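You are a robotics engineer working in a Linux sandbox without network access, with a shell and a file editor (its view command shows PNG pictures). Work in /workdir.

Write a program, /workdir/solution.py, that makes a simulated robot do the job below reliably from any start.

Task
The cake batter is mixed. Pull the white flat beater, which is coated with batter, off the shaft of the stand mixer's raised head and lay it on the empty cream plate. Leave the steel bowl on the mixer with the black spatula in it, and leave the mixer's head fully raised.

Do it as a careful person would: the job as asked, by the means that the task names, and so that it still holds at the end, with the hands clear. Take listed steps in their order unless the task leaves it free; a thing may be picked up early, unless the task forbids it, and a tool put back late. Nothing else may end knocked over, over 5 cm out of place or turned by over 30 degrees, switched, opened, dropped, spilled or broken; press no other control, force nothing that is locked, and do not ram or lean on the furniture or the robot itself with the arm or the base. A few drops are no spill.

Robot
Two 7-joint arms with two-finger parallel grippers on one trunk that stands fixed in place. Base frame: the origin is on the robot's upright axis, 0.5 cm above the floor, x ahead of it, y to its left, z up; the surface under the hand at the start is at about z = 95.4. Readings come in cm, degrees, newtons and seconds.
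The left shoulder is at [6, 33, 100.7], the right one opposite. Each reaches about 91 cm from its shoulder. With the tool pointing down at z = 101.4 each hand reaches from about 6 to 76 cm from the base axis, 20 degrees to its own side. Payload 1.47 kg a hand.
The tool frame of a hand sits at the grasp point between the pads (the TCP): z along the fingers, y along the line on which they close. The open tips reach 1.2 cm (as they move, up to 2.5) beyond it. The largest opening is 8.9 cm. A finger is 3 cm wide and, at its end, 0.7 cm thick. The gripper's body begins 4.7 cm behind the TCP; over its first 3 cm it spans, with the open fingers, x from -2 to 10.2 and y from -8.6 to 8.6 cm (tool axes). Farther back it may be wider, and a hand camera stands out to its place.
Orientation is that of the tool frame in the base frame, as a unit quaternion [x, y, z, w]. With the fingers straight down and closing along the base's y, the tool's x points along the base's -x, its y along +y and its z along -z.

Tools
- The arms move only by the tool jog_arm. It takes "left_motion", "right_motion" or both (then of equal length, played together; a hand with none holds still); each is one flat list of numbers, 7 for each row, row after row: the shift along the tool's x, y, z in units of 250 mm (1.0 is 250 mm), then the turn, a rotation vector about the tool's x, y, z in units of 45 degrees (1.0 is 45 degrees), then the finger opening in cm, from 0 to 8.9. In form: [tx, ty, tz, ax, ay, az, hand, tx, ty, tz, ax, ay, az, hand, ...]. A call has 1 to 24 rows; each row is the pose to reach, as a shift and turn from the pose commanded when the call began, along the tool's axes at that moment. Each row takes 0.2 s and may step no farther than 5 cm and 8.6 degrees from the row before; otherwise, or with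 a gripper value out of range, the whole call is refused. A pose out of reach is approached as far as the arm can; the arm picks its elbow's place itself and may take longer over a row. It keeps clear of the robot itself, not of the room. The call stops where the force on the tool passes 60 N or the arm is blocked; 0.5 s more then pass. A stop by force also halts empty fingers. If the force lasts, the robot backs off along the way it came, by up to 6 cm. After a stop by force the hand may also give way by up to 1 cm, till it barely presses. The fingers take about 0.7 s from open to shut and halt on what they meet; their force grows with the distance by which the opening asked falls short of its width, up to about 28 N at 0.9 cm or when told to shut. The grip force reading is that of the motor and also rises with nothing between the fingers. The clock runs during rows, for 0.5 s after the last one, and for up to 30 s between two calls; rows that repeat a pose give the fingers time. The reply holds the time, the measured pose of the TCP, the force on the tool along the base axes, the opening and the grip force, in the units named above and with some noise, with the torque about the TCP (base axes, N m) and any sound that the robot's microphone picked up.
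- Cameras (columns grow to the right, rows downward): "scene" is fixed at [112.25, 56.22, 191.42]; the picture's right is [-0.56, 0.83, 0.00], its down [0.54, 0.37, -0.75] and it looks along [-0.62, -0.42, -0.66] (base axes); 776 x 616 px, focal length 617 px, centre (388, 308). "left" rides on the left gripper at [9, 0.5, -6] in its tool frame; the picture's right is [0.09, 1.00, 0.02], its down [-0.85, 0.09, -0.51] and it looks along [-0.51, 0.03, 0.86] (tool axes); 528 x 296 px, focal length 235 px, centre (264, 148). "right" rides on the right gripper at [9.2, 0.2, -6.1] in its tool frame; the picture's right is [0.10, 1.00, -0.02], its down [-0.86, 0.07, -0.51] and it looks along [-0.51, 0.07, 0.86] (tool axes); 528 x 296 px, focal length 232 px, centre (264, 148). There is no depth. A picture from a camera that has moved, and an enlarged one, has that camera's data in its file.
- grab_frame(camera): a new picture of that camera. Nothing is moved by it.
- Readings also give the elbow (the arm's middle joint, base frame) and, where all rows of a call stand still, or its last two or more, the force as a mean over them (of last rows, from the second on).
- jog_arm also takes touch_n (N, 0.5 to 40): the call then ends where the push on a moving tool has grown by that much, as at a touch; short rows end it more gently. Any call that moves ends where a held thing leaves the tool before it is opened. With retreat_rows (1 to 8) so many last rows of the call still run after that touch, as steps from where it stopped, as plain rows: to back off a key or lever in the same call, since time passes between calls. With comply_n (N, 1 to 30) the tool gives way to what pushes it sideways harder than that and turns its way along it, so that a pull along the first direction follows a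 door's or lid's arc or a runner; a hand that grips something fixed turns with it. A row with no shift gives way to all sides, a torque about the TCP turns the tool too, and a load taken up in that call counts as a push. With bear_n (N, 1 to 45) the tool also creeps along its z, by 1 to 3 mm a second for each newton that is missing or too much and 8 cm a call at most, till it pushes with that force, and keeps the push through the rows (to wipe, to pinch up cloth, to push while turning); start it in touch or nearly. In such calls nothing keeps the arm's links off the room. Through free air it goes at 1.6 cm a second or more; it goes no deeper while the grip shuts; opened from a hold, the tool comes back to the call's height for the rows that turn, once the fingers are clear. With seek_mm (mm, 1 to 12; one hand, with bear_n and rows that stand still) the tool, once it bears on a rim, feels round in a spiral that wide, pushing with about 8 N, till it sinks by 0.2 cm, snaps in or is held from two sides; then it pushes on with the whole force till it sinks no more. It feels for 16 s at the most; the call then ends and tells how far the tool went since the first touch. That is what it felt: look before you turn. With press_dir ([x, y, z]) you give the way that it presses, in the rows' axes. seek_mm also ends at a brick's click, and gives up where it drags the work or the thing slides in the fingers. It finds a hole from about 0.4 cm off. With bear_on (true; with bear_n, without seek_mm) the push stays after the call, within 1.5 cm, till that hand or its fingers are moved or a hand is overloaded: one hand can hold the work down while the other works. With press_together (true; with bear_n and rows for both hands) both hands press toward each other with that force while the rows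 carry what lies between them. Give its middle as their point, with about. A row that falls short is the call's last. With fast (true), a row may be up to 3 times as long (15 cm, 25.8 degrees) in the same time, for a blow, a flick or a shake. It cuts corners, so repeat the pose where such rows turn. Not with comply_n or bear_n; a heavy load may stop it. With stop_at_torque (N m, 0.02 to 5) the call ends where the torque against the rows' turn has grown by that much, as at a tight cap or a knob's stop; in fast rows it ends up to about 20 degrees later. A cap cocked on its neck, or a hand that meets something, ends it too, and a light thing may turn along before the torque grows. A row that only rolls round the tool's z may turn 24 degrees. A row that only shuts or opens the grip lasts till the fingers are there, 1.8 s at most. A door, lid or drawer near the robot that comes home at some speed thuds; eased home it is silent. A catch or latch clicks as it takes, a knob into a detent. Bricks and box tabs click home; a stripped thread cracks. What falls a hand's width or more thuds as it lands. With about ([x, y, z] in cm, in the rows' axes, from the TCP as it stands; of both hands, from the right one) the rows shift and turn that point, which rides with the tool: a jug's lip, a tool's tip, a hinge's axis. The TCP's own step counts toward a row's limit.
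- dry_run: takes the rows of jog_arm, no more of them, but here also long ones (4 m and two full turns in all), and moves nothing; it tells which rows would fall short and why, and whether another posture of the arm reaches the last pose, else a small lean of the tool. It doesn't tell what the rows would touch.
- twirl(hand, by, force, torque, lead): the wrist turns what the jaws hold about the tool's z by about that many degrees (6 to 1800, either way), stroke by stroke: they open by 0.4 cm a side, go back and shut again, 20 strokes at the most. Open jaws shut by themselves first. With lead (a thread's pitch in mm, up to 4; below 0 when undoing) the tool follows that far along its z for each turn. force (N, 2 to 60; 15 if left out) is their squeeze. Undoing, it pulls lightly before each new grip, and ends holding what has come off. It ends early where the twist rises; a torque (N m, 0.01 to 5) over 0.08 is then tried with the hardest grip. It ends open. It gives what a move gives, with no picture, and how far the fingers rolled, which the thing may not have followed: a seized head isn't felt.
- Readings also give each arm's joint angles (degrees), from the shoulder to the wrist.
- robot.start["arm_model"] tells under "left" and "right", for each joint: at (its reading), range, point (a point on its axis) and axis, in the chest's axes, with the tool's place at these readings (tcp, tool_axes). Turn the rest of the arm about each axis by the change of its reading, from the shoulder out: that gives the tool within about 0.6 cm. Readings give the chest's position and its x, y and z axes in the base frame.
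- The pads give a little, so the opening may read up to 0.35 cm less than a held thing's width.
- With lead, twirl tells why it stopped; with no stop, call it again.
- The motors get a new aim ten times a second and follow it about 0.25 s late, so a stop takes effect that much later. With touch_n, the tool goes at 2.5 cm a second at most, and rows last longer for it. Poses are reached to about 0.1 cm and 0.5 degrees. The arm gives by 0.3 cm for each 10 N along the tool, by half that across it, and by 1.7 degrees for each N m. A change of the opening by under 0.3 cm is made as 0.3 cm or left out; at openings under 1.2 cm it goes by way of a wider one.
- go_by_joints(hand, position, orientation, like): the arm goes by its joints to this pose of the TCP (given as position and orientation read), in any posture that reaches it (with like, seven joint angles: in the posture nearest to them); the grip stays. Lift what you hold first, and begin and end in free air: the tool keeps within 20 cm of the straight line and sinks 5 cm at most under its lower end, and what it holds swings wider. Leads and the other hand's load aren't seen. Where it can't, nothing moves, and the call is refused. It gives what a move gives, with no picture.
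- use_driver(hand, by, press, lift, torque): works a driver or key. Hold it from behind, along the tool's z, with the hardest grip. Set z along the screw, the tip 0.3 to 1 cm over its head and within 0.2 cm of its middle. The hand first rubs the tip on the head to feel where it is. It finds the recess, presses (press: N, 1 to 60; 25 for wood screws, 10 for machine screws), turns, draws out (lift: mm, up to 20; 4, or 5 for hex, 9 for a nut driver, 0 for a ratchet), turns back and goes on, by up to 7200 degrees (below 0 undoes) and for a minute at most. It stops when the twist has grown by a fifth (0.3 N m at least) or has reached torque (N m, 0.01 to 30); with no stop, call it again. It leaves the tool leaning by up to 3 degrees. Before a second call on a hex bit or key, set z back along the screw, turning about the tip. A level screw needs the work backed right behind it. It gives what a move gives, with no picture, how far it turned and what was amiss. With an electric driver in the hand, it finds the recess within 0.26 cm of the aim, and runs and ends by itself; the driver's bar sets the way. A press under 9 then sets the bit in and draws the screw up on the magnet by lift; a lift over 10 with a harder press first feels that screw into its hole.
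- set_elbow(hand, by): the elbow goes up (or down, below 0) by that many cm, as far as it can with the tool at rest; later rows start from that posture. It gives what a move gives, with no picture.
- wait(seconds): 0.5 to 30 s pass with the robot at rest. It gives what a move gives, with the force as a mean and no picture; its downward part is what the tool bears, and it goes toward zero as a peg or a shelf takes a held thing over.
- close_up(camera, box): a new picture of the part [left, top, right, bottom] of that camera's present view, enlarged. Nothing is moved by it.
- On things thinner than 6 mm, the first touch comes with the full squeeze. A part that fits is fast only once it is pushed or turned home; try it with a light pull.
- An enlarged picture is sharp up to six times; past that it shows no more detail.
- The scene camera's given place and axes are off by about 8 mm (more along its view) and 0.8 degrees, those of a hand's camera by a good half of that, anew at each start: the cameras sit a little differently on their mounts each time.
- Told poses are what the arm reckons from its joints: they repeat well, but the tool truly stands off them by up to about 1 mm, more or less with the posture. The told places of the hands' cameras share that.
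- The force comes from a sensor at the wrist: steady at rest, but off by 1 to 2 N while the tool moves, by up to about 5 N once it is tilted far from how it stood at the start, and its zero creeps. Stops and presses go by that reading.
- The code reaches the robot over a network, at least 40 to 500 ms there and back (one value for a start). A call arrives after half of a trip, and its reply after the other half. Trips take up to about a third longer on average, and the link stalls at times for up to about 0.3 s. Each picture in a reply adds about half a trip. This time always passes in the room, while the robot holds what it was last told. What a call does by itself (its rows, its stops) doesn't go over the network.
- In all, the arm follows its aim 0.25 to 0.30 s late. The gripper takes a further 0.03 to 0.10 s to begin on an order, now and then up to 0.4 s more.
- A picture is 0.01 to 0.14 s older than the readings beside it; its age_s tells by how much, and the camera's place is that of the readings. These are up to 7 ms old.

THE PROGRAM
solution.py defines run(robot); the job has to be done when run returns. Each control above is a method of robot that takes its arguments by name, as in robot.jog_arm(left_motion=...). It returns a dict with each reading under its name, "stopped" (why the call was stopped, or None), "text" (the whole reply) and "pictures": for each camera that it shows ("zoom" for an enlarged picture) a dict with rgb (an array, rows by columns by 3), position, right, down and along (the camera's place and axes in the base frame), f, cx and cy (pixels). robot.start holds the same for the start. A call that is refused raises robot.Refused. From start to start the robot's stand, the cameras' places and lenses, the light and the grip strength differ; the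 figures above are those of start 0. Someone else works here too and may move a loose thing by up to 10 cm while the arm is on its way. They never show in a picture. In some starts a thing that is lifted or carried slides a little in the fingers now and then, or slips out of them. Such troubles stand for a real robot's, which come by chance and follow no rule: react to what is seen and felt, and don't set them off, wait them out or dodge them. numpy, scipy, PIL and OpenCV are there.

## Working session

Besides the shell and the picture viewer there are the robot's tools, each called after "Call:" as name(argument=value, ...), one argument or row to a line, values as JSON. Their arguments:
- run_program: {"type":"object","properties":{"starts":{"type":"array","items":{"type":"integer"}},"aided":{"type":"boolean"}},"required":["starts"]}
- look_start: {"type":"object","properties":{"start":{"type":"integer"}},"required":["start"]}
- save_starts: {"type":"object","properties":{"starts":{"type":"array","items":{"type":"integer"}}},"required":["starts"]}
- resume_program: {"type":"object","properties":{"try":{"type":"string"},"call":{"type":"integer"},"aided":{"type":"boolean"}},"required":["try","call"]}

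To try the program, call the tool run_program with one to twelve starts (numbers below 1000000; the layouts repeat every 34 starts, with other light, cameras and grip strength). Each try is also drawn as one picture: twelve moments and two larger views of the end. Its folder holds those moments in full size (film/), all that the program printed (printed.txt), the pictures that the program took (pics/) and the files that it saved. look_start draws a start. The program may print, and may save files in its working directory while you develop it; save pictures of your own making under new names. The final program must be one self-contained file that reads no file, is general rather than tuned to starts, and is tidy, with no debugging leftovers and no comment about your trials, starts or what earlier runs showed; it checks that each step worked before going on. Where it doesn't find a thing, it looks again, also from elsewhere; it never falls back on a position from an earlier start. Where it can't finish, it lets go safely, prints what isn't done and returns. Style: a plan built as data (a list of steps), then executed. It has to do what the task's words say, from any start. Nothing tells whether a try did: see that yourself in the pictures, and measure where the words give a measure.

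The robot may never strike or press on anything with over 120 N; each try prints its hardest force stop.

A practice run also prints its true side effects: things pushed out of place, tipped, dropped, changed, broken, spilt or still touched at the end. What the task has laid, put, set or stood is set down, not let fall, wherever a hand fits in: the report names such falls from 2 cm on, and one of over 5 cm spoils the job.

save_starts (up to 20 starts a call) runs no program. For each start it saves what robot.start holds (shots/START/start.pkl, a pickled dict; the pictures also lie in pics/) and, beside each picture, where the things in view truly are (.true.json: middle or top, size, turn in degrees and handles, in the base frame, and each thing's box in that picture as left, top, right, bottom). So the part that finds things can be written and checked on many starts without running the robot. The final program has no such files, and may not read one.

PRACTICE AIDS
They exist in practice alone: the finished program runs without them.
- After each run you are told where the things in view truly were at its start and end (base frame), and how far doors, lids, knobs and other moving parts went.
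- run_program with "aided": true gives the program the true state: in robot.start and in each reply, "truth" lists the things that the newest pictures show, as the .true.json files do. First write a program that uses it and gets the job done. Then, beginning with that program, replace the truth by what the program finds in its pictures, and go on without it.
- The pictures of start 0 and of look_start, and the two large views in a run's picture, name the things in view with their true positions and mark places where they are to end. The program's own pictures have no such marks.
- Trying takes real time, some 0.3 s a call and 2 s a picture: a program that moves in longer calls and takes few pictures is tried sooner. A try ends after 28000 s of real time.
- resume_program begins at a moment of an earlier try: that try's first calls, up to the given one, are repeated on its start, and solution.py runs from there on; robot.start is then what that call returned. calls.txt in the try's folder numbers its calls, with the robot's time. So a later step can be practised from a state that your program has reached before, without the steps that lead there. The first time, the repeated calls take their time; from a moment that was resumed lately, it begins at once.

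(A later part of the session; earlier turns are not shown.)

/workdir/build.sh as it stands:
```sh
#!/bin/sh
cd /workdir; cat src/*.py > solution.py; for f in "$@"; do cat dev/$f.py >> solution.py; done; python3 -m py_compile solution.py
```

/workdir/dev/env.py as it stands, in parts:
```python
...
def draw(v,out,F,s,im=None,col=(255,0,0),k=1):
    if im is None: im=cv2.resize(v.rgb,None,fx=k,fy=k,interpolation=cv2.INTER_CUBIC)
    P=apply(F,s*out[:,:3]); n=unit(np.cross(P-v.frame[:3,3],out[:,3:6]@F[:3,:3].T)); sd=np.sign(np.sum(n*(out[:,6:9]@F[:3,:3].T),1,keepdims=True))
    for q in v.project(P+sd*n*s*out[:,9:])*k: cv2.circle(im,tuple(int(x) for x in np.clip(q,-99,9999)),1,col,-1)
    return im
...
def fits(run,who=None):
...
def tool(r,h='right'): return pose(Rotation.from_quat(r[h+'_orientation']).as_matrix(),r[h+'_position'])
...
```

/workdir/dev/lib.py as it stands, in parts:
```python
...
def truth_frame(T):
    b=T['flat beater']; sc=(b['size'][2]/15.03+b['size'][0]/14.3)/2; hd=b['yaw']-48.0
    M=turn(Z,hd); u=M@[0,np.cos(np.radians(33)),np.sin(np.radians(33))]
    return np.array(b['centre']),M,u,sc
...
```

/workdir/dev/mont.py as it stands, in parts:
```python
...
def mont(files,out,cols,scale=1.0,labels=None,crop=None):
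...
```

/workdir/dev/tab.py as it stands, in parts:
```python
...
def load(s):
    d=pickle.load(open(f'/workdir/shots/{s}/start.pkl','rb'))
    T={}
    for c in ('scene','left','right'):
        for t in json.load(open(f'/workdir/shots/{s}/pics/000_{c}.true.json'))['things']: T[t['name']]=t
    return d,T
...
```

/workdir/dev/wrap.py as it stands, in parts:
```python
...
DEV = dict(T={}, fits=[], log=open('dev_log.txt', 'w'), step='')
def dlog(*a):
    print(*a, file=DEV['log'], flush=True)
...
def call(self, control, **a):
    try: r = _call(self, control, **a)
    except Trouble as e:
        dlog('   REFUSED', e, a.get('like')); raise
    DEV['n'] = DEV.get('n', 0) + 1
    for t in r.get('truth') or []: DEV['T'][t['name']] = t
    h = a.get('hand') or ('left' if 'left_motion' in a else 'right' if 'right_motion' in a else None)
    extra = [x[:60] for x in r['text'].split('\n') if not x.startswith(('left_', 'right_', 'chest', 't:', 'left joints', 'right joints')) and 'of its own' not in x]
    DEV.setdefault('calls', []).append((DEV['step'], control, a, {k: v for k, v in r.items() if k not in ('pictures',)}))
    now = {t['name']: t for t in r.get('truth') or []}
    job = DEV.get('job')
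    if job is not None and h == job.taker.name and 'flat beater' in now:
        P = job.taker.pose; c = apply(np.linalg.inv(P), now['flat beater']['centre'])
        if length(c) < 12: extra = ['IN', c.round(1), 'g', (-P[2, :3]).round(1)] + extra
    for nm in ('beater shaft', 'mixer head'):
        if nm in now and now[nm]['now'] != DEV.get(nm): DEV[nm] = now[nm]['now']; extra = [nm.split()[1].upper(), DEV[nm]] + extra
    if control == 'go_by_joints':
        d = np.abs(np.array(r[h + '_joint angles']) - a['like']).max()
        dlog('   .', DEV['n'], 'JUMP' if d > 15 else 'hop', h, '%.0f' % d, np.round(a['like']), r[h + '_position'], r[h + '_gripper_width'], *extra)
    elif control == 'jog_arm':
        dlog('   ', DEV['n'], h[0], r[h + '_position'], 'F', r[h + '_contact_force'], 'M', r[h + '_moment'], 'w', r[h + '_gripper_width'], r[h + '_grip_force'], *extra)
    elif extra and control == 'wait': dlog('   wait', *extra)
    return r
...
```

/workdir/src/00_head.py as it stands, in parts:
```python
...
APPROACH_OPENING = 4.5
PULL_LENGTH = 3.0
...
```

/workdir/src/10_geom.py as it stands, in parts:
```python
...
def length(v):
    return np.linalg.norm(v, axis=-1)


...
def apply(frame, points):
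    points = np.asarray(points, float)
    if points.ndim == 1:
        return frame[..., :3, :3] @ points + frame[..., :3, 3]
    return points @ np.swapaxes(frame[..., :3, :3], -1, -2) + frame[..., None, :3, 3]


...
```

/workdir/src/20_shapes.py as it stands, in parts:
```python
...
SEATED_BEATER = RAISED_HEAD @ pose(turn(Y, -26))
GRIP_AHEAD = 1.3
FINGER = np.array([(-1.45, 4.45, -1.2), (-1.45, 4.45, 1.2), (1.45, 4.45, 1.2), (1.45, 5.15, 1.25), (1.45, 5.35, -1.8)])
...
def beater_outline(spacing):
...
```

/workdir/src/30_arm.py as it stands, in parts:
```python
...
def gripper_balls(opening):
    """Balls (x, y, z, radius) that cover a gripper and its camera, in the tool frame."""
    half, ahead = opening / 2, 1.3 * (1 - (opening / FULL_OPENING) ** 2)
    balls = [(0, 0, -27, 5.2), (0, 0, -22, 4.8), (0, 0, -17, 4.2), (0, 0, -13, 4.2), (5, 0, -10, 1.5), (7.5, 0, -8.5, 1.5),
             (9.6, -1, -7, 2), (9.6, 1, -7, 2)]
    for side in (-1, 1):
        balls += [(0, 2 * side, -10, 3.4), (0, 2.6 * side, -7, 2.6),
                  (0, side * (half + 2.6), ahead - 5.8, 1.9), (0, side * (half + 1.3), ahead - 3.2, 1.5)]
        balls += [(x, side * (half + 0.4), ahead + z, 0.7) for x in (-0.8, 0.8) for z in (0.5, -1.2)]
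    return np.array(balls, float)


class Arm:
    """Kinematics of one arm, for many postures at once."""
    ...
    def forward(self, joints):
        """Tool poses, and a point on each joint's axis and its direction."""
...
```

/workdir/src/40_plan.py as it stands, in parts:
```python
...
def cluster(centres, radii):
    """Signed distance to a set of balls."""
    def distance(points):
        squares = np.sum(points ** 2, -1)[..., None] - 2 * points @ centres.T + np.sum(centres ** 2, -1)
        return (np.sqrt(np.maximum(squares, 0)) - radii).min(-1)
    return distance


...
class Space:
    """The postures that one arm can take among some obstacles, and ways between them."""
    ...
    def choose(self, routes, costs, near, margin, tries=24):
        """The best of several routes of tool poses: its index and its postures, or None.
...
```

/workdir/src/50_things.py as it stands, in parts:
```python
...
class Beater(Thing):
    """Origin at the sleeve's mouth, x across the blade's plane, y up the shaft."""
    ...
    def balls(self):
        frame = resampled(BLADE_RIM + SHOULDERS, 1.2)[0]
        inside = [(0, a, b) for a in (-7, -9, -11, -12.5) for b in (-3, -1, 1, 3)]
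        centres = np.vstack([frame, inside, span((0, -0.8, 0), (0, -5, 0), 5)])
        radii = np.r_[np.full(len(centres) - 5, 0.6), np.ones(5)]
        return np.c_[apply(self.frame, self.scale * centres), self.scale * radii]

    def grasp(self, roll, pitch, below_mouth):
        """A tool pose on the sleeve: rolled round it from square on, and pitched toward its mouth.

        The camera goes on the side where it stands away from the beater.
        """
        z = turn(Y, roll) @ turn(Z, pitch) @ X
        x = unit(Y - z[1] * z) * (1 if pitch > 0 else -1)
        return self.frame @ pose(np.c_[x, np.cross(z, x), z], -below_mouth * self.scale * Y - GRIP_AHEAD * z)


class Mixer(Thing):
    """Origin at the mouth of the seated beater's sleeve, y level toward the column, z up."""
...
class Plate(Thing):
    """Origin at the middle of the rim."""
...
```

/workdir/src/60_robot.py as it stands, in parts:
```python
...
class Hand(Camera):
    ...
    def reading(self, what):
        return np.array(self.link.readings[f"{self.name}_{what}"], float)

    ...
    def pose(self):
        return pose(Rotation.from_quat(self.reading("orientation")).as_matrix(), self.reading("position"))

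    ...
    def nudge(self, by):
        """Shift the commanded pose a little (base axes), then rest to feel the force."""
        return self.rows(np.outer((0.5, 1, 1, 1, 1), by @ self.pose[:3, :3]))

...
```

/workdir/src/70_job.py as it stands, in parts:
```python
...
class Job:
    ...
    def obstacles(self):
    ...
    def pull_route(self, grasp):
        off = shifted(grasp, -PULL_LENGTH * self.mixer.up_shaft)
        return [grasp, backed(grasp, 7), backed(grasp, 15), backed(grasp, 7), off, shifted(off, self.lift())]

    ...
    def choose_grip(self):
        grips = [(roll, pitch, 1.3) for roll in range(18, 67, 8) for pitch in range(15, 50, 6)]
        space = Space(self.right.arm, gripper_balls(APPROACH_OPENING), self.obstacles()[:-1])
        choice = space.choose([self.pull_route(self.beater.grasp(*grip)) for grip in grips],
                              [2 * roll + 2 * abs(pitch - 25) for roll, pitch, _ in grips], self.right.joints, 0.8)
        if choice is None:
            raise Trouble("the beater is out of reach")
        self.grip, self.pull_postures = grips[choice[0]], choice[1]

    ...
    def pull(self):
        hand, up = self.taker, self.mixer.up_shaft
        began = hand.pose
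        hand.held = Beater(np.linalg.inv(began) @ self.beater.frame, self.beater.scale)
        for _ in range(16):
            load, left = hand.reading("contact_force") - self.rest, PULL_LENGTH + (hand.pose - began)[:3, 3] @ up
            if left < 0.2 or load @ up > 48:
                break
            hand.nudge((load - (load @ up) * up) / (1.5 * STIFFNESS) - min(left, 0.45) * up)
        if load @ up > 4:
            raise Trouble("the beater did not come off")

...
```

View /tmp/a.png

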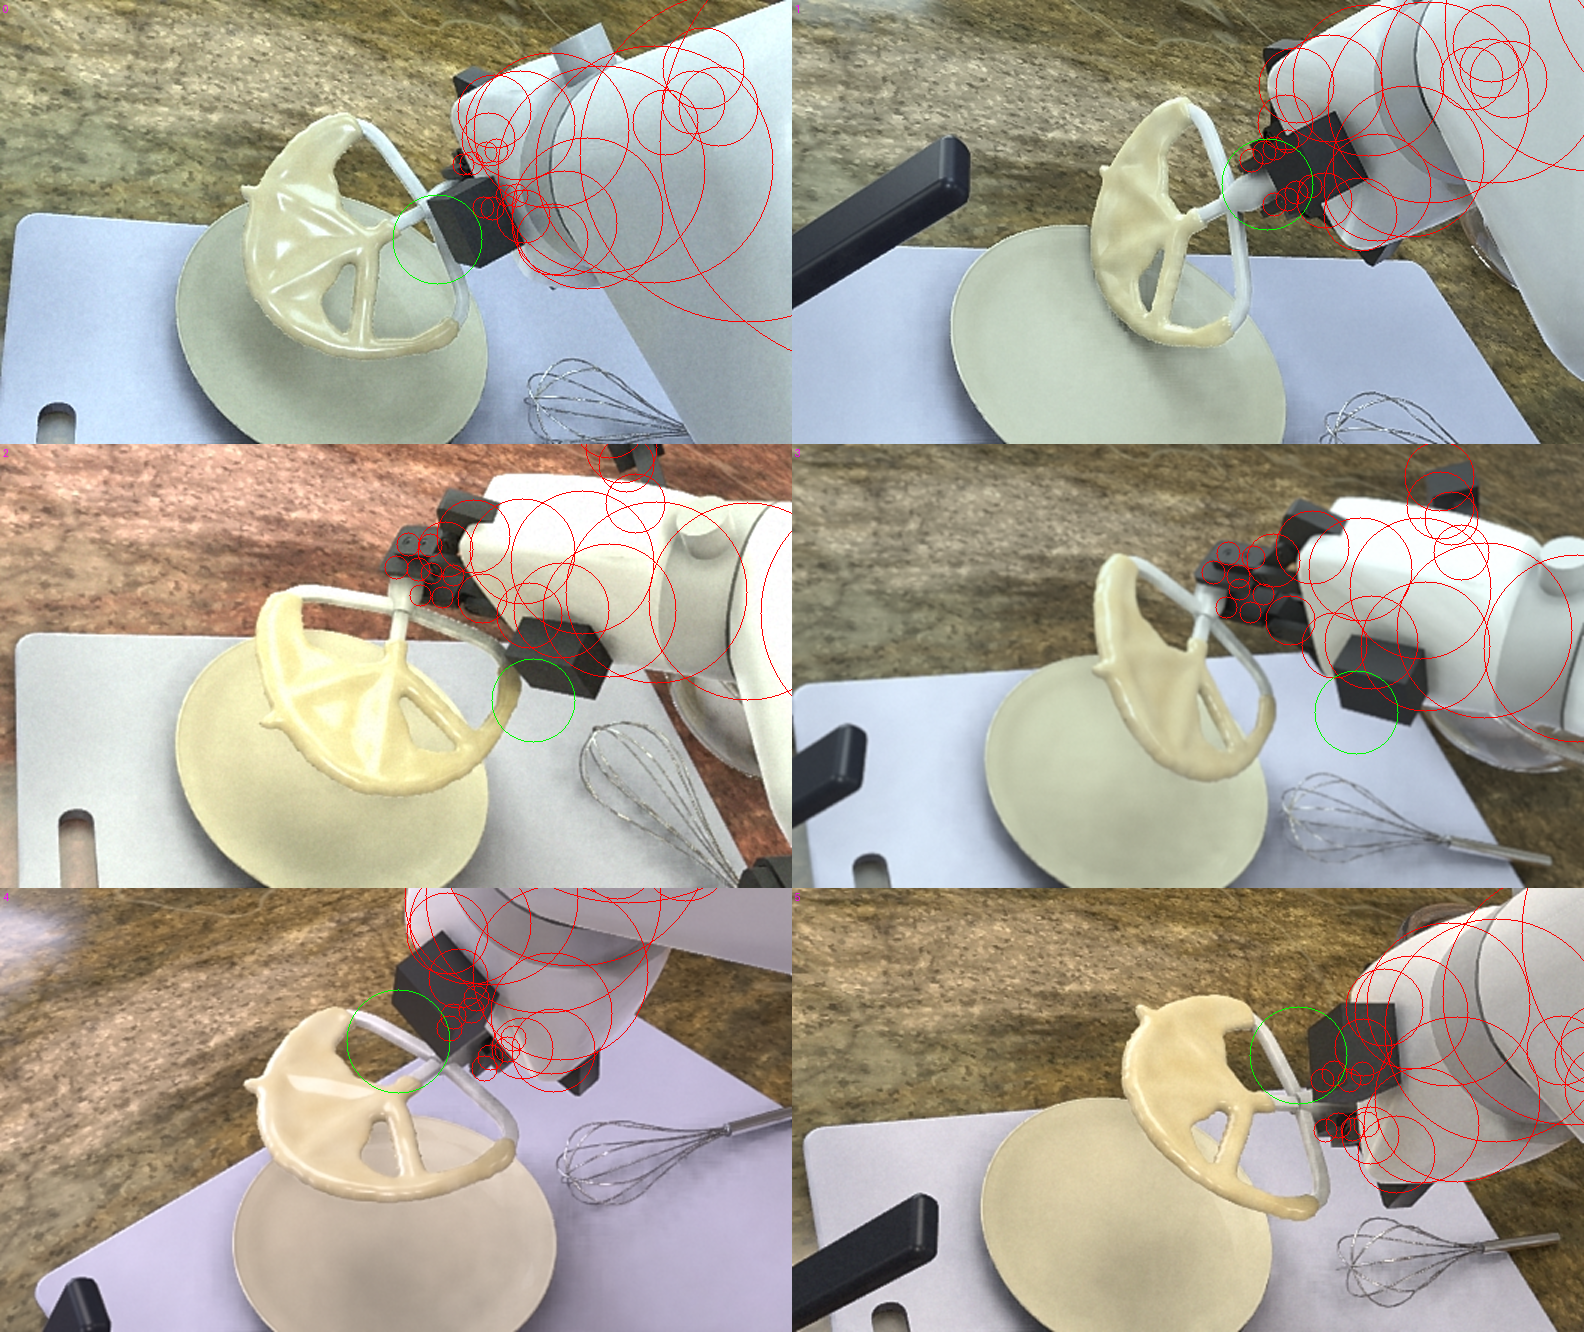

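```bash
cd /workdir && python3 - <<'E'
p='src/30_arm.py'; s=open(p).read()
a=s.index("    balls = [(0, 0, -27"); b=s.index("        balls += [(x, side")
s=s[:a]+"""    balls = [(0, 0, -27, 5.2), (0, 0, -22, 4.8), (0, 0, -17, 4.2), (0, 0, -13, 4.2), (-4.7, 0, -10.3, 2.3),
             (5, 0, -10.5, 1.2), (7.5, 0, -9, 1.2), (9.8, 0, -7.2, 2.1)]
    for side in (-1, 1):
        balls += [(0, 4 * side, -16, 1.8), (0, 2 * side, -10, 3.4), (0, 2.6 * side, -7, 2.6),
                  (0, side * (0.75 * half + 3.6), ahead - 6.4, 1.7), (0, side * (half + 1.3), ahead - 3.2, 1.5)]
"""+s[b:]
open(p,'w').write(s)
p='src/50_things.py'; s=open(p).read()
s=s.replace("def grasp(self, roll, pitch, below_mouth):","def grasp(self, roll, pitch, below_mouth, side=-1, ahead=GRIP_AHEAD):").replace("* (1 if pitch > 0 else -1)","* side").replace("- GRIP_AHEAD * z","- ahead * z")
open(p,'w').write(s)
E
cat >> dev/env.py <<'E'
class Dummy:
    class Refused(Exception): pass
def truejob(s):
    r=Dummy(); r.start,T=load(s); j=Job(r)
    c,M,u,sc=truth_frame(T)
    j.mixer=Mixer(pose(M,c+7.5*sc*u),sc); j.beater=j.mixer.seated
    p=T['cream side plate']; j.plate=Plate(pose(place=[*p['centre'][:2],p['foot_top_z'][1]]),p['size'][0]/21)
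    return j,T
E
cat > /tmp/d2.py <<'E'
exec(open('/workdir/dev/env.py').read())
rolls=range(2,67,8); pitches=range(0,43,6)
for sc in (0.89,1.02):
    b=Beater(pose(),sc); B=b.balls(); g=gripper_balls(2)[:8]
    print('camera clearance',sc)
    for p in pitches: print(p,np.array([(cluster(B[:,:3],B[:,3])(apply(b.grasp(r,p,1.5,-1,0.6),g[:,:3]))-g[:,3]).min() for r in rolls]).round(1))
for s in range(20):
    j,T=truejob(s)
    space = Space(j.right.arm, gripper_balls(APPROACH_OPENING), j.obstacles()[:-1])
    print('%2d'%s,' '.join(''.join('#' if space.choose([j.pull_route(j.beater.grasp(r,p,1.5,-1,0.6))],[0],j.right.joints,0.8) else '.' for r in rolls) for p in pitches), 'plate %.0f'%length((j.plate.frame[:3,3]-j.right.arm.points[1])))
E
python3 /tmp/d2.py
```

```text
camera clearance 0.89
0 [5.2 5.1 4.8 4.4 3.9 3.3 2.7 2.2 1.7]
6 [4.1 4.  3.8 3.4 3.  2.5 2.  1.5 1.1]
12 [3.  2.9 2.7 2.4 2.1 1.7 1.3 0.9 0.5]
18 [ 1.8  1.7  1.6  1.4  1.2  0.9  0.6  0.3 -0. ]
24 [ 0.6  0.6  0.5  0.4  0.2  0.  -0.1 -0.4 -0.6]
30 [-0.4 -0.5 -0.5 -0.6 -0.6 -0.7 -0.8 -1.  -1.1]
36 [-1.2 -1.2 -1.2 -1.3 -1.3 -1.3 -1.3 -1.3 -1.3]
42 [-1.1 -1.1 -1.1 -1.1 -1.2 -1.2 -1.3 -1.3 -1.3]
camera clearance 1.02
0 [5.1 5.  4.7 4.3 3.8 3.1 2.4 1.6 0.9]
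6 [4.1 4.  3.8 3.4 2.9 2.3 1.7 1.  0.3]
12 [ 2.9  2.8  2.7  2.4  1.9  1.5  0.9  0.3 -0.3]
18 [ 1.8  1.6  1.5  1.3  1.   0.6  0.1 -0.4 -0.9]
24 [ 0.5  0.5  0.4  0.2 -0.  -0.3 -0.7 -1.  -1.4]
30 [-0.8 -0.8 -0.9 -0.9 -1.1 -1.3 -1.5 -1.7 -1.9]
36 [-1.9 -2.  -2.  -2.1 -2.1 -2.2 -2.2 -2.2 -2.3]
42 [-1.8 -1.7 -1.7 -1.8 -1.9 -2.  -2.1 -2.2 -2.2]
 0 ...#..... ..######. ...###### ...###### ...###### ....##... ......... ......... plate 70
 1 ..######. ..######. ..####### ...###### ...###### ....####. ......... ......... plate 71
 2 ......... ......... ......... ......... ......... ......... ......... ......... plate 78
 3 ..#####.. ..######. ...###### ...###### ...###### ....##... ......... ......... plate 69
 4 ...#####. ....####. ......... ......... ......... ......... ......... ......... plate 59
 5 ...###### ....##... ......... ......... ......... ......... ......... ......... plate 58
 6 ...###### ....##### ......... ......... ......... ......... ......... ......... plate 64
 7 ..####... ..#####.. ..######. ...###### ...###### ....###.. ......... ......... plate 72
 8 ...###### ....###.. ......... ......... ......... ......... ......... ......... plate 58
 9 ...###### ....##... ......... ......... ......... ......... ......... ......... plate 65
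10 ..###.... ..#####.. ...#####. ...#####. ...###### ....##... ......... ......... plate 75
11 ...###### ....###.. ......... ......... ......... ......... ......... ......... plate 57
12 ......... ..#####.. ..######. ...###### ...###### ....###.. ......... ......... plate 68
13 ...###### ...###### ......... ......... ......... ......... ......... ......... plate 60
14 ...###### ....##... ......... ......... ......... ......... ......... ......... plate 54
15 ..###.... ..####... ..#####.. ...####.. ...#####. ....###.. ......... ......... plate 81
16 ...###### ...###### ......... ......... ......... ......... ......... ......... plate 67
17 ...###### ....###.. ......... ......... ......... ......... ......... ......... plate 59
18 ...##.... ..#####.. ...#####. ...###### ...###### ....###.. ......... ......... plate 71
19 ...###### ....##... ......... ......... ......... ......... ......... ......... plate 58
```

```bash
cd /workdir && cat > /tmp/d3.py <<'E'
exec(open('/workdir/dev/env.py').read())
D=[]
for d in sorted(glob.glob('/workdir/runs/015*')):
    s=int(d.split('start')[1]); st,_=load(s); C=pickle.load(open(d+'/calls.pkl','rb'))
    for h,step in (('right','pull the beater off'),('left','steady the head')):
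        arm=Arm(st,h); acc=np.zeros(3); first=None
        for k,(stp,ctl,a,r) in enumerate(C):
            if stp==step and ctl=='jog_arm' and len(a.get(h+'_motion',[]))==35:
                p=C[k-1][3]
                if 'pop' in r['text']: break
                if first is None: first=p
                P=tool(p,h); acc+=P[:3,:3]@np.array(a[h+'_motion'][-7:-4])*25
                dx=np.array(r[h+'_position'])-first[h+'_position']-acc; dF=np.array(r[h+'_contact_force'])-first[h+'_contact_force']; dM=np.array(r[h+'_moment'])-first[h+'_moment']
                dR=Rotation.from_matrix(tool(r,h)[:3,:3]@tool(first,h)[:3,:3].T).as_rotvec(degrees=True)
                R=P[:3,:3]
                print(s,h[0],'dx',dx@R,'dF',dF@R,'dM',dM@R,'dR',dR@R)
                t,pts,ax=arm.forward(np.array(r[h+'_joint angles'])[None]); J=np.cross(ax[0],t[0,:3,3]-pts[0])
                D.append((J,ax[0],dx,dF,dM*100,h))
A=np.vstack([J.T*(J@dF+ax@dM) for J,ax,dx,dF,dM,h in D]); b=np.concatenate([d[2] for d in D])
c,res=optimize.nnls(A,b); print(c*1e6,res/np.sqrt(len(b)),np.sqrt(np.mean(b**2)))
E
python3 /tmp/d3.py
```

```text
1 r dx [0.39 0.01 0.2 ] dF [ 4.05 -1.59  5.05] dM [0.02 0.04 0.02] dR [0.05 0.37 0.19]
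1 r dx [0.8  0.04 0.31] dF [ 8.63 -1.95 10.74] dM [-0.04  0.21  0.02] dR [0.   0.84 0.44]
1 r dx [1.01 0.05 0.18] dF [10.55 -1.29  9.94] dM [-0.01  0.17  0.02] dR [-0.02  1.02  0.5 ]
1 l dx [ 0.45  0.11 -0.11] dF [8.91 0.64 2.85] dM [-0.    0.28 -0.05] dR [-0.26  0.92 -0.1 ]
1 l dx [ 0.67  0.19 -0.26] dF [11.2   1.46  3.06] dM [ 0.02  0.31 -0.05] dR [-0.36  1.13  0.05]
1 l dx [ 0.83  0.24 -0.41] dF [12.16  1.77  0.57] dM [ 0.02  0.28 -0.05] dR [-0.39  1.3  -0.04]
1 l dx [ 0.97  0.29 -0.5 ] dF [13.92  1.83  0.98] dM [-0.02  0.34 -0.04] dR [-0.43  1.47 -0.13]
1 l dx [ 1.06  0.35 -0.58] dF [16.35  1.97  1.74] dM [-0.    0.41 -0.04] dR [-0.48  1.31 -0.11]
1 l dx [ 1.09  0.39 -0.69] dF [14.88  2.35 -1.46] dM [-0.04  0.3  -0.04] dR [-0.51  1.24 -0.12]
10 r dx [ 0.39 -0.04  0.22] dF [4.34 1.85 8.06] dM [ 0.04 -0.04 -0.04] dR [ 0.07  0.1  -0.11]
10 r dx [ 0.81 -0.11  0.33] dF [ 8.23  1.89 13.55] dM [ 0.04  0.1  -0.04] dR [ 0.04  0.48 -0.02]
10 r dx [ 1.18 -0.19  0.27] dF [11.28 -0.19 13.54] dM [ 0.02  0.23 -0.01] dR [0.19 0.88 0.08]
10 l dx [ 0.42  0.11 -0.16] dF [6.81 1.43 1.8 ] dM [ 0.01  0.16 -0.01] dR [-0.28  0.79  0.09]
10 l dx [ 0.67  0.17 -0.34] dF [9.57 2.01 0.65] dM [-0.01  0.27 -0.02] dR [-0.32  1.04 -0.02]
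10 l dx [ 0.83  0.25 -0.48] dF [12.59  1.94  0.7 ] dM [ 0.03  0.33 -0.03] dR [-0.34  1.22  0.04]
10 l dx [ 0.93  0.31 -0.62] dF [12.39  2.37 -2.54] dM [-0.04  0.26 -0.01] dR [-0.59  1.24  0.14]
10 l dx [ 1.03  0.36 -0.67] dF [13.6   3.1  -1.73] dM [ 0.03  0.3  -0.06] dR [-0.55  1.3   0.16]
8 r dx [0.41 0.02 0.14] dF [ 3.28 -1.38  2.93] dM [0.01 0.06 0.02] dR [0.09 0.35 0.04]
8 r dx [0.83 0.07 0.24] dF [ 7.65 -2.2   7.19] dM [-0.02  0.18  0.02] dR [-0.1   0.84  0.18]
8 r dx [1.05 0.11 0.18] dF [ 8.63 -1.38  6.48] dM [-0.01  0.19  0.02] dR [-0.12  1.03  0.25]
8 l dx [ 0.4   0.09 -0.28] dF [ 7.44  1.73 -1.02] dM [ 0.01  0.16 -0.01] dR [-0.18  0.49 -0.13]
8 l dx [ 0.59  0.14 -0.51] dF [10.18  2.47 -2.61] dM [-0.    0.21 -0.04] dR [-0.28  0.77 -0.14]
8 l dx [ 0.73  0.18 -0.68] dF [10.84  2.29 -4.01] dM [-0.02  0.21 -0.01] dR [-0.24  0.92 -0.17]
8 l dx [ 0.82  0.22 -0.8 ] dF [12.96  3.93 -5.07] dM [-0.03  0.23 -0.04] dR [-0.37  1.15 -0.19]
8 l dx [ 0.87  0.21 -0.9 ] dF [14.19  3.16 -5.25] dM [-0.04  0.26 -0.  ] dR [-0.39  1.33 -0.11]
[     8.26      0.       15.65     19.18    116.9      31.6  204488.24] 0.12159287199799206 0.5484546689642107
```

```bash
cd /workdir && python3 - <<'E'
p='src/70_job.py'; s=open(p).read()
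s=s.replace("grips = [(roll, pitch, 1.3) for roll in range(18, 67, 8) for pitch in range(15, 50, 6)]","grips = [(roll, pitch, 1.6) for roll in range(24, 55, 6) for pitch in (0, 6, 12)]")
s=s.replace("[2 * roll + 2 * abs(pitch - 25) for roll, pitch, _ in grips]","[4 * abs(roll - 36) + 4 * abs(pitch - 6) for roll, pitch, _ in grips]")
a=s.index("        for _ in range(16):\n            load"); b=s.index("        if load @ up > 4:")
s=s[:a]+"""        for _ in range(40):
            load, left = hand.reading("contact_force") - self.rest, PULL_LENGTH + (hand.pose - began)[:3, 3] @ up
            if left < 0.2 or load @ up > 48:
                break
            hand.nudge((load - (load @ up) * up) / 25 - (0.15 if left > 1.5 else left) * up)
"""+s[b:]
open(p,'w').write(s)
p='src/20_shapes.py'; s=open(p).read()
s=s.replace("GRIP_AHEAD = 1.3","GRIP_AHEAD = 0.6")
open(p,'w').write(s)
p='dev/wrap.py'; s=open(p).read()
s=s.replace("""    elif control == 'jog_arm':
""","""    elif control == 'jog_arm' and 'pull' in DEV['step']:
        R = job.mixer.head.frame[:3, :3]; DEV.setdefault('p0', np.array(r[h + '_position']))
        dlog('   ', DEV['n'], 'PULL d', (r[h + '_position'] - DEV['p0']) @ R, 'F', ((r[h + '_contact_force'] - job.rest[:3]) @ R).round(1), 'M', r[h + '_moment'] @ R, 'w', r[h + '_gripper_width'], *extra)
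    elif control == 'jog_arm':
""")
open(p,'w').write(s)
E
./build.sh wrap
```

```text
(no output)
```

Call:
run_program(
  starts=[10,1],
  aided=true,
)

```text
start 10: the program ran to its end; ended at 151 s after 105 calls; force stops 0; side effects: none; picture: runs/016_start10/film.png
truly, at the start (base frame, cm): flat beater middle [65.3, 21.4, 126.4], turned 60.0 degrees; cream side plate middle [79.1, -14.2, 98.8], turned -64.0 degrees; mixer gear hub middle [63.7, 29.1, 133.4], turned to 0.0 degrees (shut 0.0, open 360.0); beater shaft middle [63.9, 28.1, 130.8], turned to 0.0 degrees (shut 0.0, open 360.0); vanilla bottle cap middle [58.7, -62.1, 115.0], turned 140.0 degrees; mixer head middle [61.4, 39.7, 129.7], turned to 57.0 degrees (shut 0.0, open 57.0); vanilla bottle middle [58.7, -62.1, 106.0], turned 140.0 degrees; wire whisk middle [69.7, -37.8, 99.5], turned 79.0 degrees; rubber spatula middle [64.0, 13.2, 113.9], turned -99.0 degrees
truly, at the end (base frame, cm): flat beater middle [78.6, -14.6, 99.3], turned 23.0 degrees; cream side plate middle [78.7, -14.3, 98.8], turned -67.0 degrees; plastic chopping board middle [69.4, -20.3, 97.1], turned 95.0 degrees; rubber spatula middle [64.0, 13.3, 113.8], turned -99.0 degrees; wire whisk middle [69.7, -37.8, 99.5], turned 79.0 degrees; beater shaft middle [64.2, 28.2, 130.9], turned to -31.8 degrees (shut 0.0, open 360.0); steel mixing bowl middle [65.6, 20.0, 109.0], turned 94.0 degrees; mixer gear hub middle [63.6, 29.1, 133.4], turned to -13.2 degrees (shut 0.0, open 360.0); mixer head middle [61.4, 39.7, 129.7], turned to 57.0 degrees (shut 0.0, open 57.0); stand mixer middle [63.4, 29.6, 108.7], turned 102.0 degrees; glass mixing bowl middle [89.5, -60.2, 101.8], turned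 117.0 degrees
truly, parts that move: mixer gear hub turns from 0 (shut) to 360 (open) degrees: 0 at the start, -13.2 to 0 on the way, -13.2 at the end; beater shaft turns from 0 (shut) to 360 (open) degrees: 0 at the start, -31.8 to 0 on the way, -31.8 at the end; mixer head turns from 0 (shut) to 57 (open) degrees: 57 at the start, 57 to 57 on the way, 57 at the end; mixer speed dial turns from 0 (shut) to 180 (open) degrees: 0 at the start, 0 to 0 on the way, 0 at the end

start 1: the program ran to its end; ended at 157 s after 103 calls; force stops 0; side effects: none; picture: runs/016_start1/film.png
truly, at the start (base frame, cm): flat beater middle [63.4, 14.0, 130.0], turned 58.0 degrees; cream side plate middle [75.9, -21.7, 101.8], turned -106.0 degrees; striped dish cloth middle [43.9, 44.5, 99.7], its own corners [[51.8, 37.1, 99.5], [51.8, 37.8, 99.7], [51.5, 37.8, 99.9], [51.0, 37.3, 100.1]], 26% lying open; mixer head middle [60.1, 32.9, 133.4], turned to 57.0 degrees (shut 0.0, open 57.0); ring biscuit middle [53.2, 57.7, 117.9], turned 57.0 degrees; ring biscuit middle [49.9, 60.7, 118.6], turned 19.0 degrees; ring biscuit middle [54.1, 57.0, 114.0], turned -113.0 degrees; ring biscuit middle [57.6, 54.5, 117.3], turned -143.0 degrees; ring biscuit middle [49.4, 61.3, 114.6], turned -138.0 degrees; beater shaft middle [62.2, 21.0, 134.6], turned to 0.0 degrees (shut 0.0, open 360.0); mixer gear hub middle [62.0, 22.0, 137.2], turned to 0.0 degrees (shut 0.0, open 360.0); stand mixer middle [61.8, 22.5, 111.9], turned 100.0 degrees; ring biscuit middle [55.4, 58.3, 116.6], turned 122.0 degrees; ring biscuit middle [51.4, 62.2, 116.5], turned 79.0 degrees; ring biscuit middle [57.9, 57.3, 118.1], turned 94.0 degrees; ring biscuit middle [55.0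, 59.8, 114.9], turned 131.0 degrees
truly, at the end (base frame, cm): flat beater middle [76.0, -21.8, 102.1], turned 16.0 degrees; cream side plate middle [75.7, -21.9, 101.8], turned -108.0 degrees; plastic chopping board middle [66.4, -28.8, 100.1], turned 93.0 degrees; rubber spatula middle [61.9, 5.7, 117.2], turned -100.0 degrees; beater shaft middle [62.6, 21.0, 134.6], turned to -33.4 degrees (shut 0.0, open 360.0); mixer gear hub middle [62.0, 22.0, 137.2], turned to -13.9 degrees (shut 0.0, open 360.0); wire whisk middle [66.1, -46.2, 102.6], turned 77.0 degrees; steel mixing bowl middle [63.7, 12.6, 112.3], turned 92.0 degrees; mixer head middle [60.0, 32.9, 133.4], turned to 57.0 degrees (shut 0.0, open 57.0); stand mixer middle [61.8, 22.5, 111.9], turned 100.0 degrees; mixer speed dial middle [67.4, 35.0, 135.2], turned to 0.0 degrees (shut 0.0, open 180.0)
truly, parts that move: mixer head turns from 0 (shut) to 57 (open) degrees: 57 at the start, 57 to 57 on the way, 57 at the end; beater shaft turns from 0 (shut) to 360 (open) degrees: 0 at the start, -33.4 to 0 on the way, -33.4 at the end; mixer gear hub turns from 0 (shut) to 360 (open) degrees: 0 at the start, -13.9 to 0 on the way, -13.9 at the end; mixer speed dial turns from 0 (shut) to 180 (open) degrees: 0 at the start, 0 to 0 on the way, 0 at the end
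```

```bash
cd /workdir && for s in 10 1; do echo == $s; sed -n '/STEP grip the/,$p' runs/016_start$s/dev_log.txt | grep -v " hop left" | grep -E "IN|SHAFT|STEP|FIT|cpu.*\("| sed -E '/PULL/s/ IN .*\]//; /PULL/!s/ M \[[^]]*\]//; s/hop right ([0-9]+) \[[^]]*\]/hop \1/' | cut -c1-140; done
```

```text
== 10
STEP grip the beater's sleeve t 56.6
  FIT calibrate [0.78 0.83 0.81 0.71] [-0.83  0.32  1.54]
  FIT measure_seated [0.48] [-0.15 -0.15  0.03] tilt 0.0 yaw 4.2
    52 r [58.98, 23.67, 129.41] F [-0.5, 0.0, 0.1] w 4.53 0.1 IN [ 5.8 -0.1  4.6] g [ 0.6  0.8 -0. ]
  FIT measure_seated [0.44 0.45] [-0.4  -0.17  0.  ] tilt 0.0 yaw -0.6
    55 r [63.27, 25.84, 129.32] F [-0.2, 0.2, -0.1] w 4.53 0.1 SHAFT -0.2 IN [ 5.7  0.2 -0.2] g [ 0.5  0.8 -0.1]
    57 r [63.39, 25.8, 129.35] F [1.2, -0.3, -0.7] w 2.05 20.7 IN [ 5.6  0.2 -0.2] g [ 0.5  0.8 -0.1]
  cpu 1.8 (30, 12, 1.6)
STEP pull the beater off t 74.7
    58 PULL d [0. 0. 0.] F [ 2.9  1.3 -0.2] M [ 0.09 -0.11 -0.09] w 2.05 SHAFT -0.1
    59 PULL d [ 0.01 -0.    0.  ] F [0.2 3.3 0.4] M [ 0.11 -0.11 -0.03] w 2.05
    60 PULL d [ 0.01 -0.    0.  ] F [ 1.5  6.1 -0.5] M [ 0.11 -0.11 -0.03] w 2.05
    61 PULL d [ 0.01 -0.02 -0.  ] F [ 2.8  8.3 -0.5] M [ 0.13 -0.11 -0.01] w 2.05
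    62 PULL d [ 0.02 -0.02 -0.  ] F [ 1.   8.4 -0.1] M [ 0.12 -0.1   0.03] w 2.05 SHAFT -0.0
    63 PULL d [ 0.01 -0.04  0.  ] F [ 2.8 12.1 -0.3] M [ 0.12 -0.11  0.03] w 2.0
    64 PULL d [ 0.02 -0.05  0.01] F [ 1.3 12.5 -0. ] M [ 0.11 -0.09  0.06] w 2.0
    65 PULL d [ 0.02 -0.05  0.01] F [ 2.7 15.   0.1] M [ 0.11 -0.1   0.05] w 2.0
    66 PULL d [ 0.03 -0.06  0.  ] F [ 1.3 16.4  0.1] M [ 0.11 -0.1   0.06] w 2.0
    67 PULL d [ 0.03 -0.06  0.01] F [ 2.2 17.8 -0.6] M [ 0.11 -0.12  0.07] w 2.0
    68 PULL d [ 0.05 -0.27  0.01] F [-2.7 14.3  0.6] M [ 0.1  -0.07  0.14] w 2.0
    69 PULL d [ 0.65 -1.68 -0.09] F [-0.2 -0.2 -0.1] M [ 0.1  -0.02  0.  ] w 2.0 SHAFT -31.8 heard: pop
    70 PULL d [ 0.62 -3.02 -0.08] F [ 0.3 -0.1 -0.3] M [ 0.1  -0.04  0.  ] w 2.0
STEP let go of the head t 98.0
STEP lift the beater clear t 102.8
    74 r [65.01, 21.64, 133.58] F [-0.5, 0.3, -2.2] w 2.0 21.1 IN [ 5.6  0.1 -0.3] g [ 0.5  0.8 -0.1]
  FIT measure_held [0.36 0.62] [1.1  0.62 0.19] tilt -6.4 yaw -0.1
STEP carry it to the plate t 107.0
   . 78 hop 4 [42.03, -15.92, 181.29] 2.0 IN [ 5.5  0.1 -0.3] g [ 0.7  0.2 -0.6]
   . 79 hop 3 [59.21, -13.06, 168.04] 2.0 IN [ 5.5  0.1 -0.3] g [ 1.  -0.1 -0.3]
   . 80 hop 3 [72.52, -12.97, 149.94] 2.0 IN [ 5.5  0.1 -0.3] g [ 0.9 -0.4  0.1]
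   . 81 hop 3 [79.97, -15.13, 129.7] 1.96 IN [ 5.5 -0.  -0.1] g [ 0.6 -0.7  0.5]
   . 82 hop 2 [81.53, -18.59, 110.53] 1.96 IN [ 5.5  0.1 -0.2] g [ 0.  -0.7  0.7]
STEP watch t 118.9
STEP line up t 126.3
  FIT measure_held [0.4  0.48 0.44] [-0.01 -0.21 -0.21] tilt 2.3 yaw -0.1
  FIT spot_plate [0.61 0.84] [ 0.45 -0.15 -0.5 ] s 1.021
   . 94 hop 2 [81.68, -19.54, 111.24] 1.96 IN [ 5.5  0.1 -0.2] g [ 0.2 -0.6  0.7]
STEP lay t 133.8
    95 r [81.76, -19.5, 104.34] F [-0.3, -0.4, -2.4] w 1.96 21.3 IN [ 5.4  0.1 -0.2] g [ 0.2 -0.7  0.7]
    96 r [81.76, -19.57, 101.5] F [-0.2, -0.2, -0.2] w 1.96 20.8 IN [ 5.5  0.  -0.2] g [ 0.2 -0.7  0.7] stopped in row 15 (right hand): the 
    97 r [81.68, -19.59, 101.69] F [0.4, -0.1, 1.4] w 2.99 0.2 IN [ 5.7 -0.6  0.7] g [ 0.2 -0.7  0.7]
    98 r [79.11, -20.07, 104.47] F [-0.5, -0.4, -0.7] w 3.04 0.1 IN [ 6.1 -1.5  4.1] g [ 0.2 -0.7  0.7]
STEP check t 147.3
  FIT check [0.56 0.69 0.67] [-1.1  -0.42  0.35] tilt 0.9 yaw -1.5
== 1
STEP grip the beater's sleeve t 56.7
  FIT calibrate [0.91 0.85 0.83 0.85] [ 0.34  0.11 -0.84]
  FIT measure_seated [0.45] [-1.   -0.13  0.48] tilt -0.0 yaw -0.3
    47 r [55.87, 17.19, 132.37] F [0.1, -0.6, -0.1] w 4.48 0.0 IN [5.9 0.  6.1] g [ 0.5  0.8 -0.1]
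  FIT measure_seated [0.41 0.47] [-0.5  -0.06  0.21] tilt -0.0 yaw 1.5
    50 r [61.16, 18.61, 133.12] F [-0.1, -0.3, -0.1] w 4.48 0.2 IN [ 5.9 -0.   0.5] g [ 0.5  0.8 -0.1]
    52 r [61.19, 18.62, 133.11] F [-0.5, -0.6, -0.2] w 2.0 28.5 SHAFT -0.4 IN [ 5.9 -0.   0.5] g [ 0.5  0.8 -0.1]
  cpu 1.9 (24, 6, 1.6)
STEP pull the beater off t 77.7
    53 PULL d [0. 0. 0.] F [ 1.9  2.  -0.8] M [-0.09  0.05  0.  ] w 2.0
    54 PULL d [ 0.   -0.01 -0.01] F [ 2.6  4.2 -0.8] M [-0.08  0.02  0.01] w 2.0
    55 PULL d [ 0.   -0.01 -0.01] F [-0.9  4.1 -0.4] M [-0.08  0.01  0.03] w 2.0
    56 PULL d [ 0.01 -0.02 -0.  ] F [ 4.3  8.6 -0.2] M [-0.09  0.01  0.08] w 2.0
    57 PULL d [ 0.01 -0.02 -0.01] F [0.9 8.3 0.2] M [-0.08  0.01  0.09] w 2.0
    58 PULL d [ 0.01 -0.03 -0.  ] F [ 0.8  9.4 -0.1] M [-0.08  0.02  0.12] w 2.0
    59 PULL d [ 0.01 -0.03 -0.  ] F [ 1.8 11.6 -0. ] M [-0.08  0.02  0.12] w 2.0
    60 PULL d [ 0.04 -0.13 -0.02] F [ 1.3 12.4 -0. ] M [-0.08  0.    0.15] w 2.0
    61 PULL d [ 0.03 -0.23  0.  ] F [ 1.7 12.6 -0.3] M [-0.07 -0.01  0.15] w 2.0
    62 PULL d [ 0.04 -0.29 -0.  ] F [ 0.7 12.8  0.4] M [-0.08  0.01  0.17] w 2.0
    63 PULL d [ 0.6  -1.66 -0.11] F [-0.4  0.2 -0.1] M [-0.08  0.05  0.02] w 2.0 SHAFT -33.4 heard: pop
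    64 PULL d [ 0.58 -3.01 -0.08] F [ 0.2  0.2 -0.2] M [-0.07  0.02  0.01] w 2.0
STEP let go of the head t 100.1
STEP lift the beater clear t 105.5
    68 r [62.76, 14.5, 137.43] F [-0.2, -0.4, -2.7] w 2.0 27.9 IN [5.9 0.  0.5] g [ 0.5  0.8 -0.1]
  FIT measure_held [0.27 0.58] [ 1.63  2.6  -0.75] tilt -0.6 yaw -7.5
STEP carry it to the plate t 109.0
   . 72 hop 8 [61.43, 1.23, 153.98] 2.0 IN [ 5.8 -0.   0.6] g [ 0.9  0.3 -0.2]
   . 73 hop 14 [56.53, -14.39, 166.83] 2.0 IN [ 5.9 -0.   0.6] g [ 0.9 -0.4 -0.3]
   . 74 hop 3 [48.51, -30.6, 175.68] 2.0 IN [ 5.8 -0.1  0.6] g [ 0.4 -0.9 -0.3]
   . 75 hop 3 [37.85, -46.27, 180.6] 2.0 IN [5.8 0.  0.5] g [-0.2 -0.8 -0.5]
   . 76 hop 2 [63.8, -25.1, 156.56] 2.0 IN [ 5.8 -0.   0.5] g [ 0.1 -1.   0.2]
   . 77 hop 2 [76.05, -24.96, 114.93] 2.0 IN [5.8 0.  0.5] g [ 0.1 -0.5  0.9]
STEP watch t 122.1
STEP line up t 131.4
  FIT measure_held [0.34 0.41 0.4 ] [-0.16  0.05 -0.25] tilt 0.4 yaw -0.1
  FIT spot_plate [0.69 0.68] [ 0.58 -0.76 -0.96] s 1.032
   . 91 hop 0 [77.16, -27.91, 113.51] 2.0 IN [5.8 0.  0.6] g [ 0.2 -0.4  0.9]
STEP lay t 140.2
    92 r [77.09, -28.12, 106.47] F [0.4, -0.3, -2.1] w 2.0 28.1 IN [ 5.8 -0.   0.5] g [ 0.2 -0.4  0.9]
    93 r [77.2, -28.07, 104.54] F [0.5, -0.1, -0.3] w 2.0 28.4 IN [ 5.8 -0.1  0.6] g [ 0.2 -0.4  0.9] stopped in row 11 (right hand): the fo
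    94 r [77.16, -28.06, 104.7] F [0.0, -0.1, 0.1] w 3.08 0.0 IN [ 6.8 -0.4  1.2] g [ 0.2 -0.4  0.9]
    95 r [75.34, -27.68, 108.24] F [0.2, -0.2, -0.3] w 3.08 0.0 IN [ 6.8 -0.3  5.2] g [ 0.2 -0.4  0.9]
STEP check t 152.7
  FIT check [0.44 0.64 0.58] [-0.8  -0.07  0.26] tilt 0.1 yaw -0.4
```

```bash
cd /workdir && cat > /tmp/d2.py <<'E'
exec(open('/workdir/dev/env.py').read())
ims=[]
for f in fits('016*'):
    if f['who'] in ('measure_held','measure_seated','check'):
        v=f['views'][-1 if 'seated' in f['who'] else 0]
        ims.append(Image.fromarray(draw(v,beater_outline(0.4),*f['result'][:2])))
mont(ims[:9],'/tmp/a.png',3)
E
python3 /tmp/d2.py; grep calibrate runs/016_start10/dev_log.txt
```

```text
  FIT calibrate [0.79 0.84] [-0.84  0.31  1.55]
  FIT calibrate [0.88 0.85] [ 0.26 -0.04 -0.24]
  FIT calibrate [0.79 0.84 0.81] [-0.83  0.32  1.55]
  FIT calibrate [0.78 0.83 0.81 0.71] [-0.83  0.32  1.54]
```

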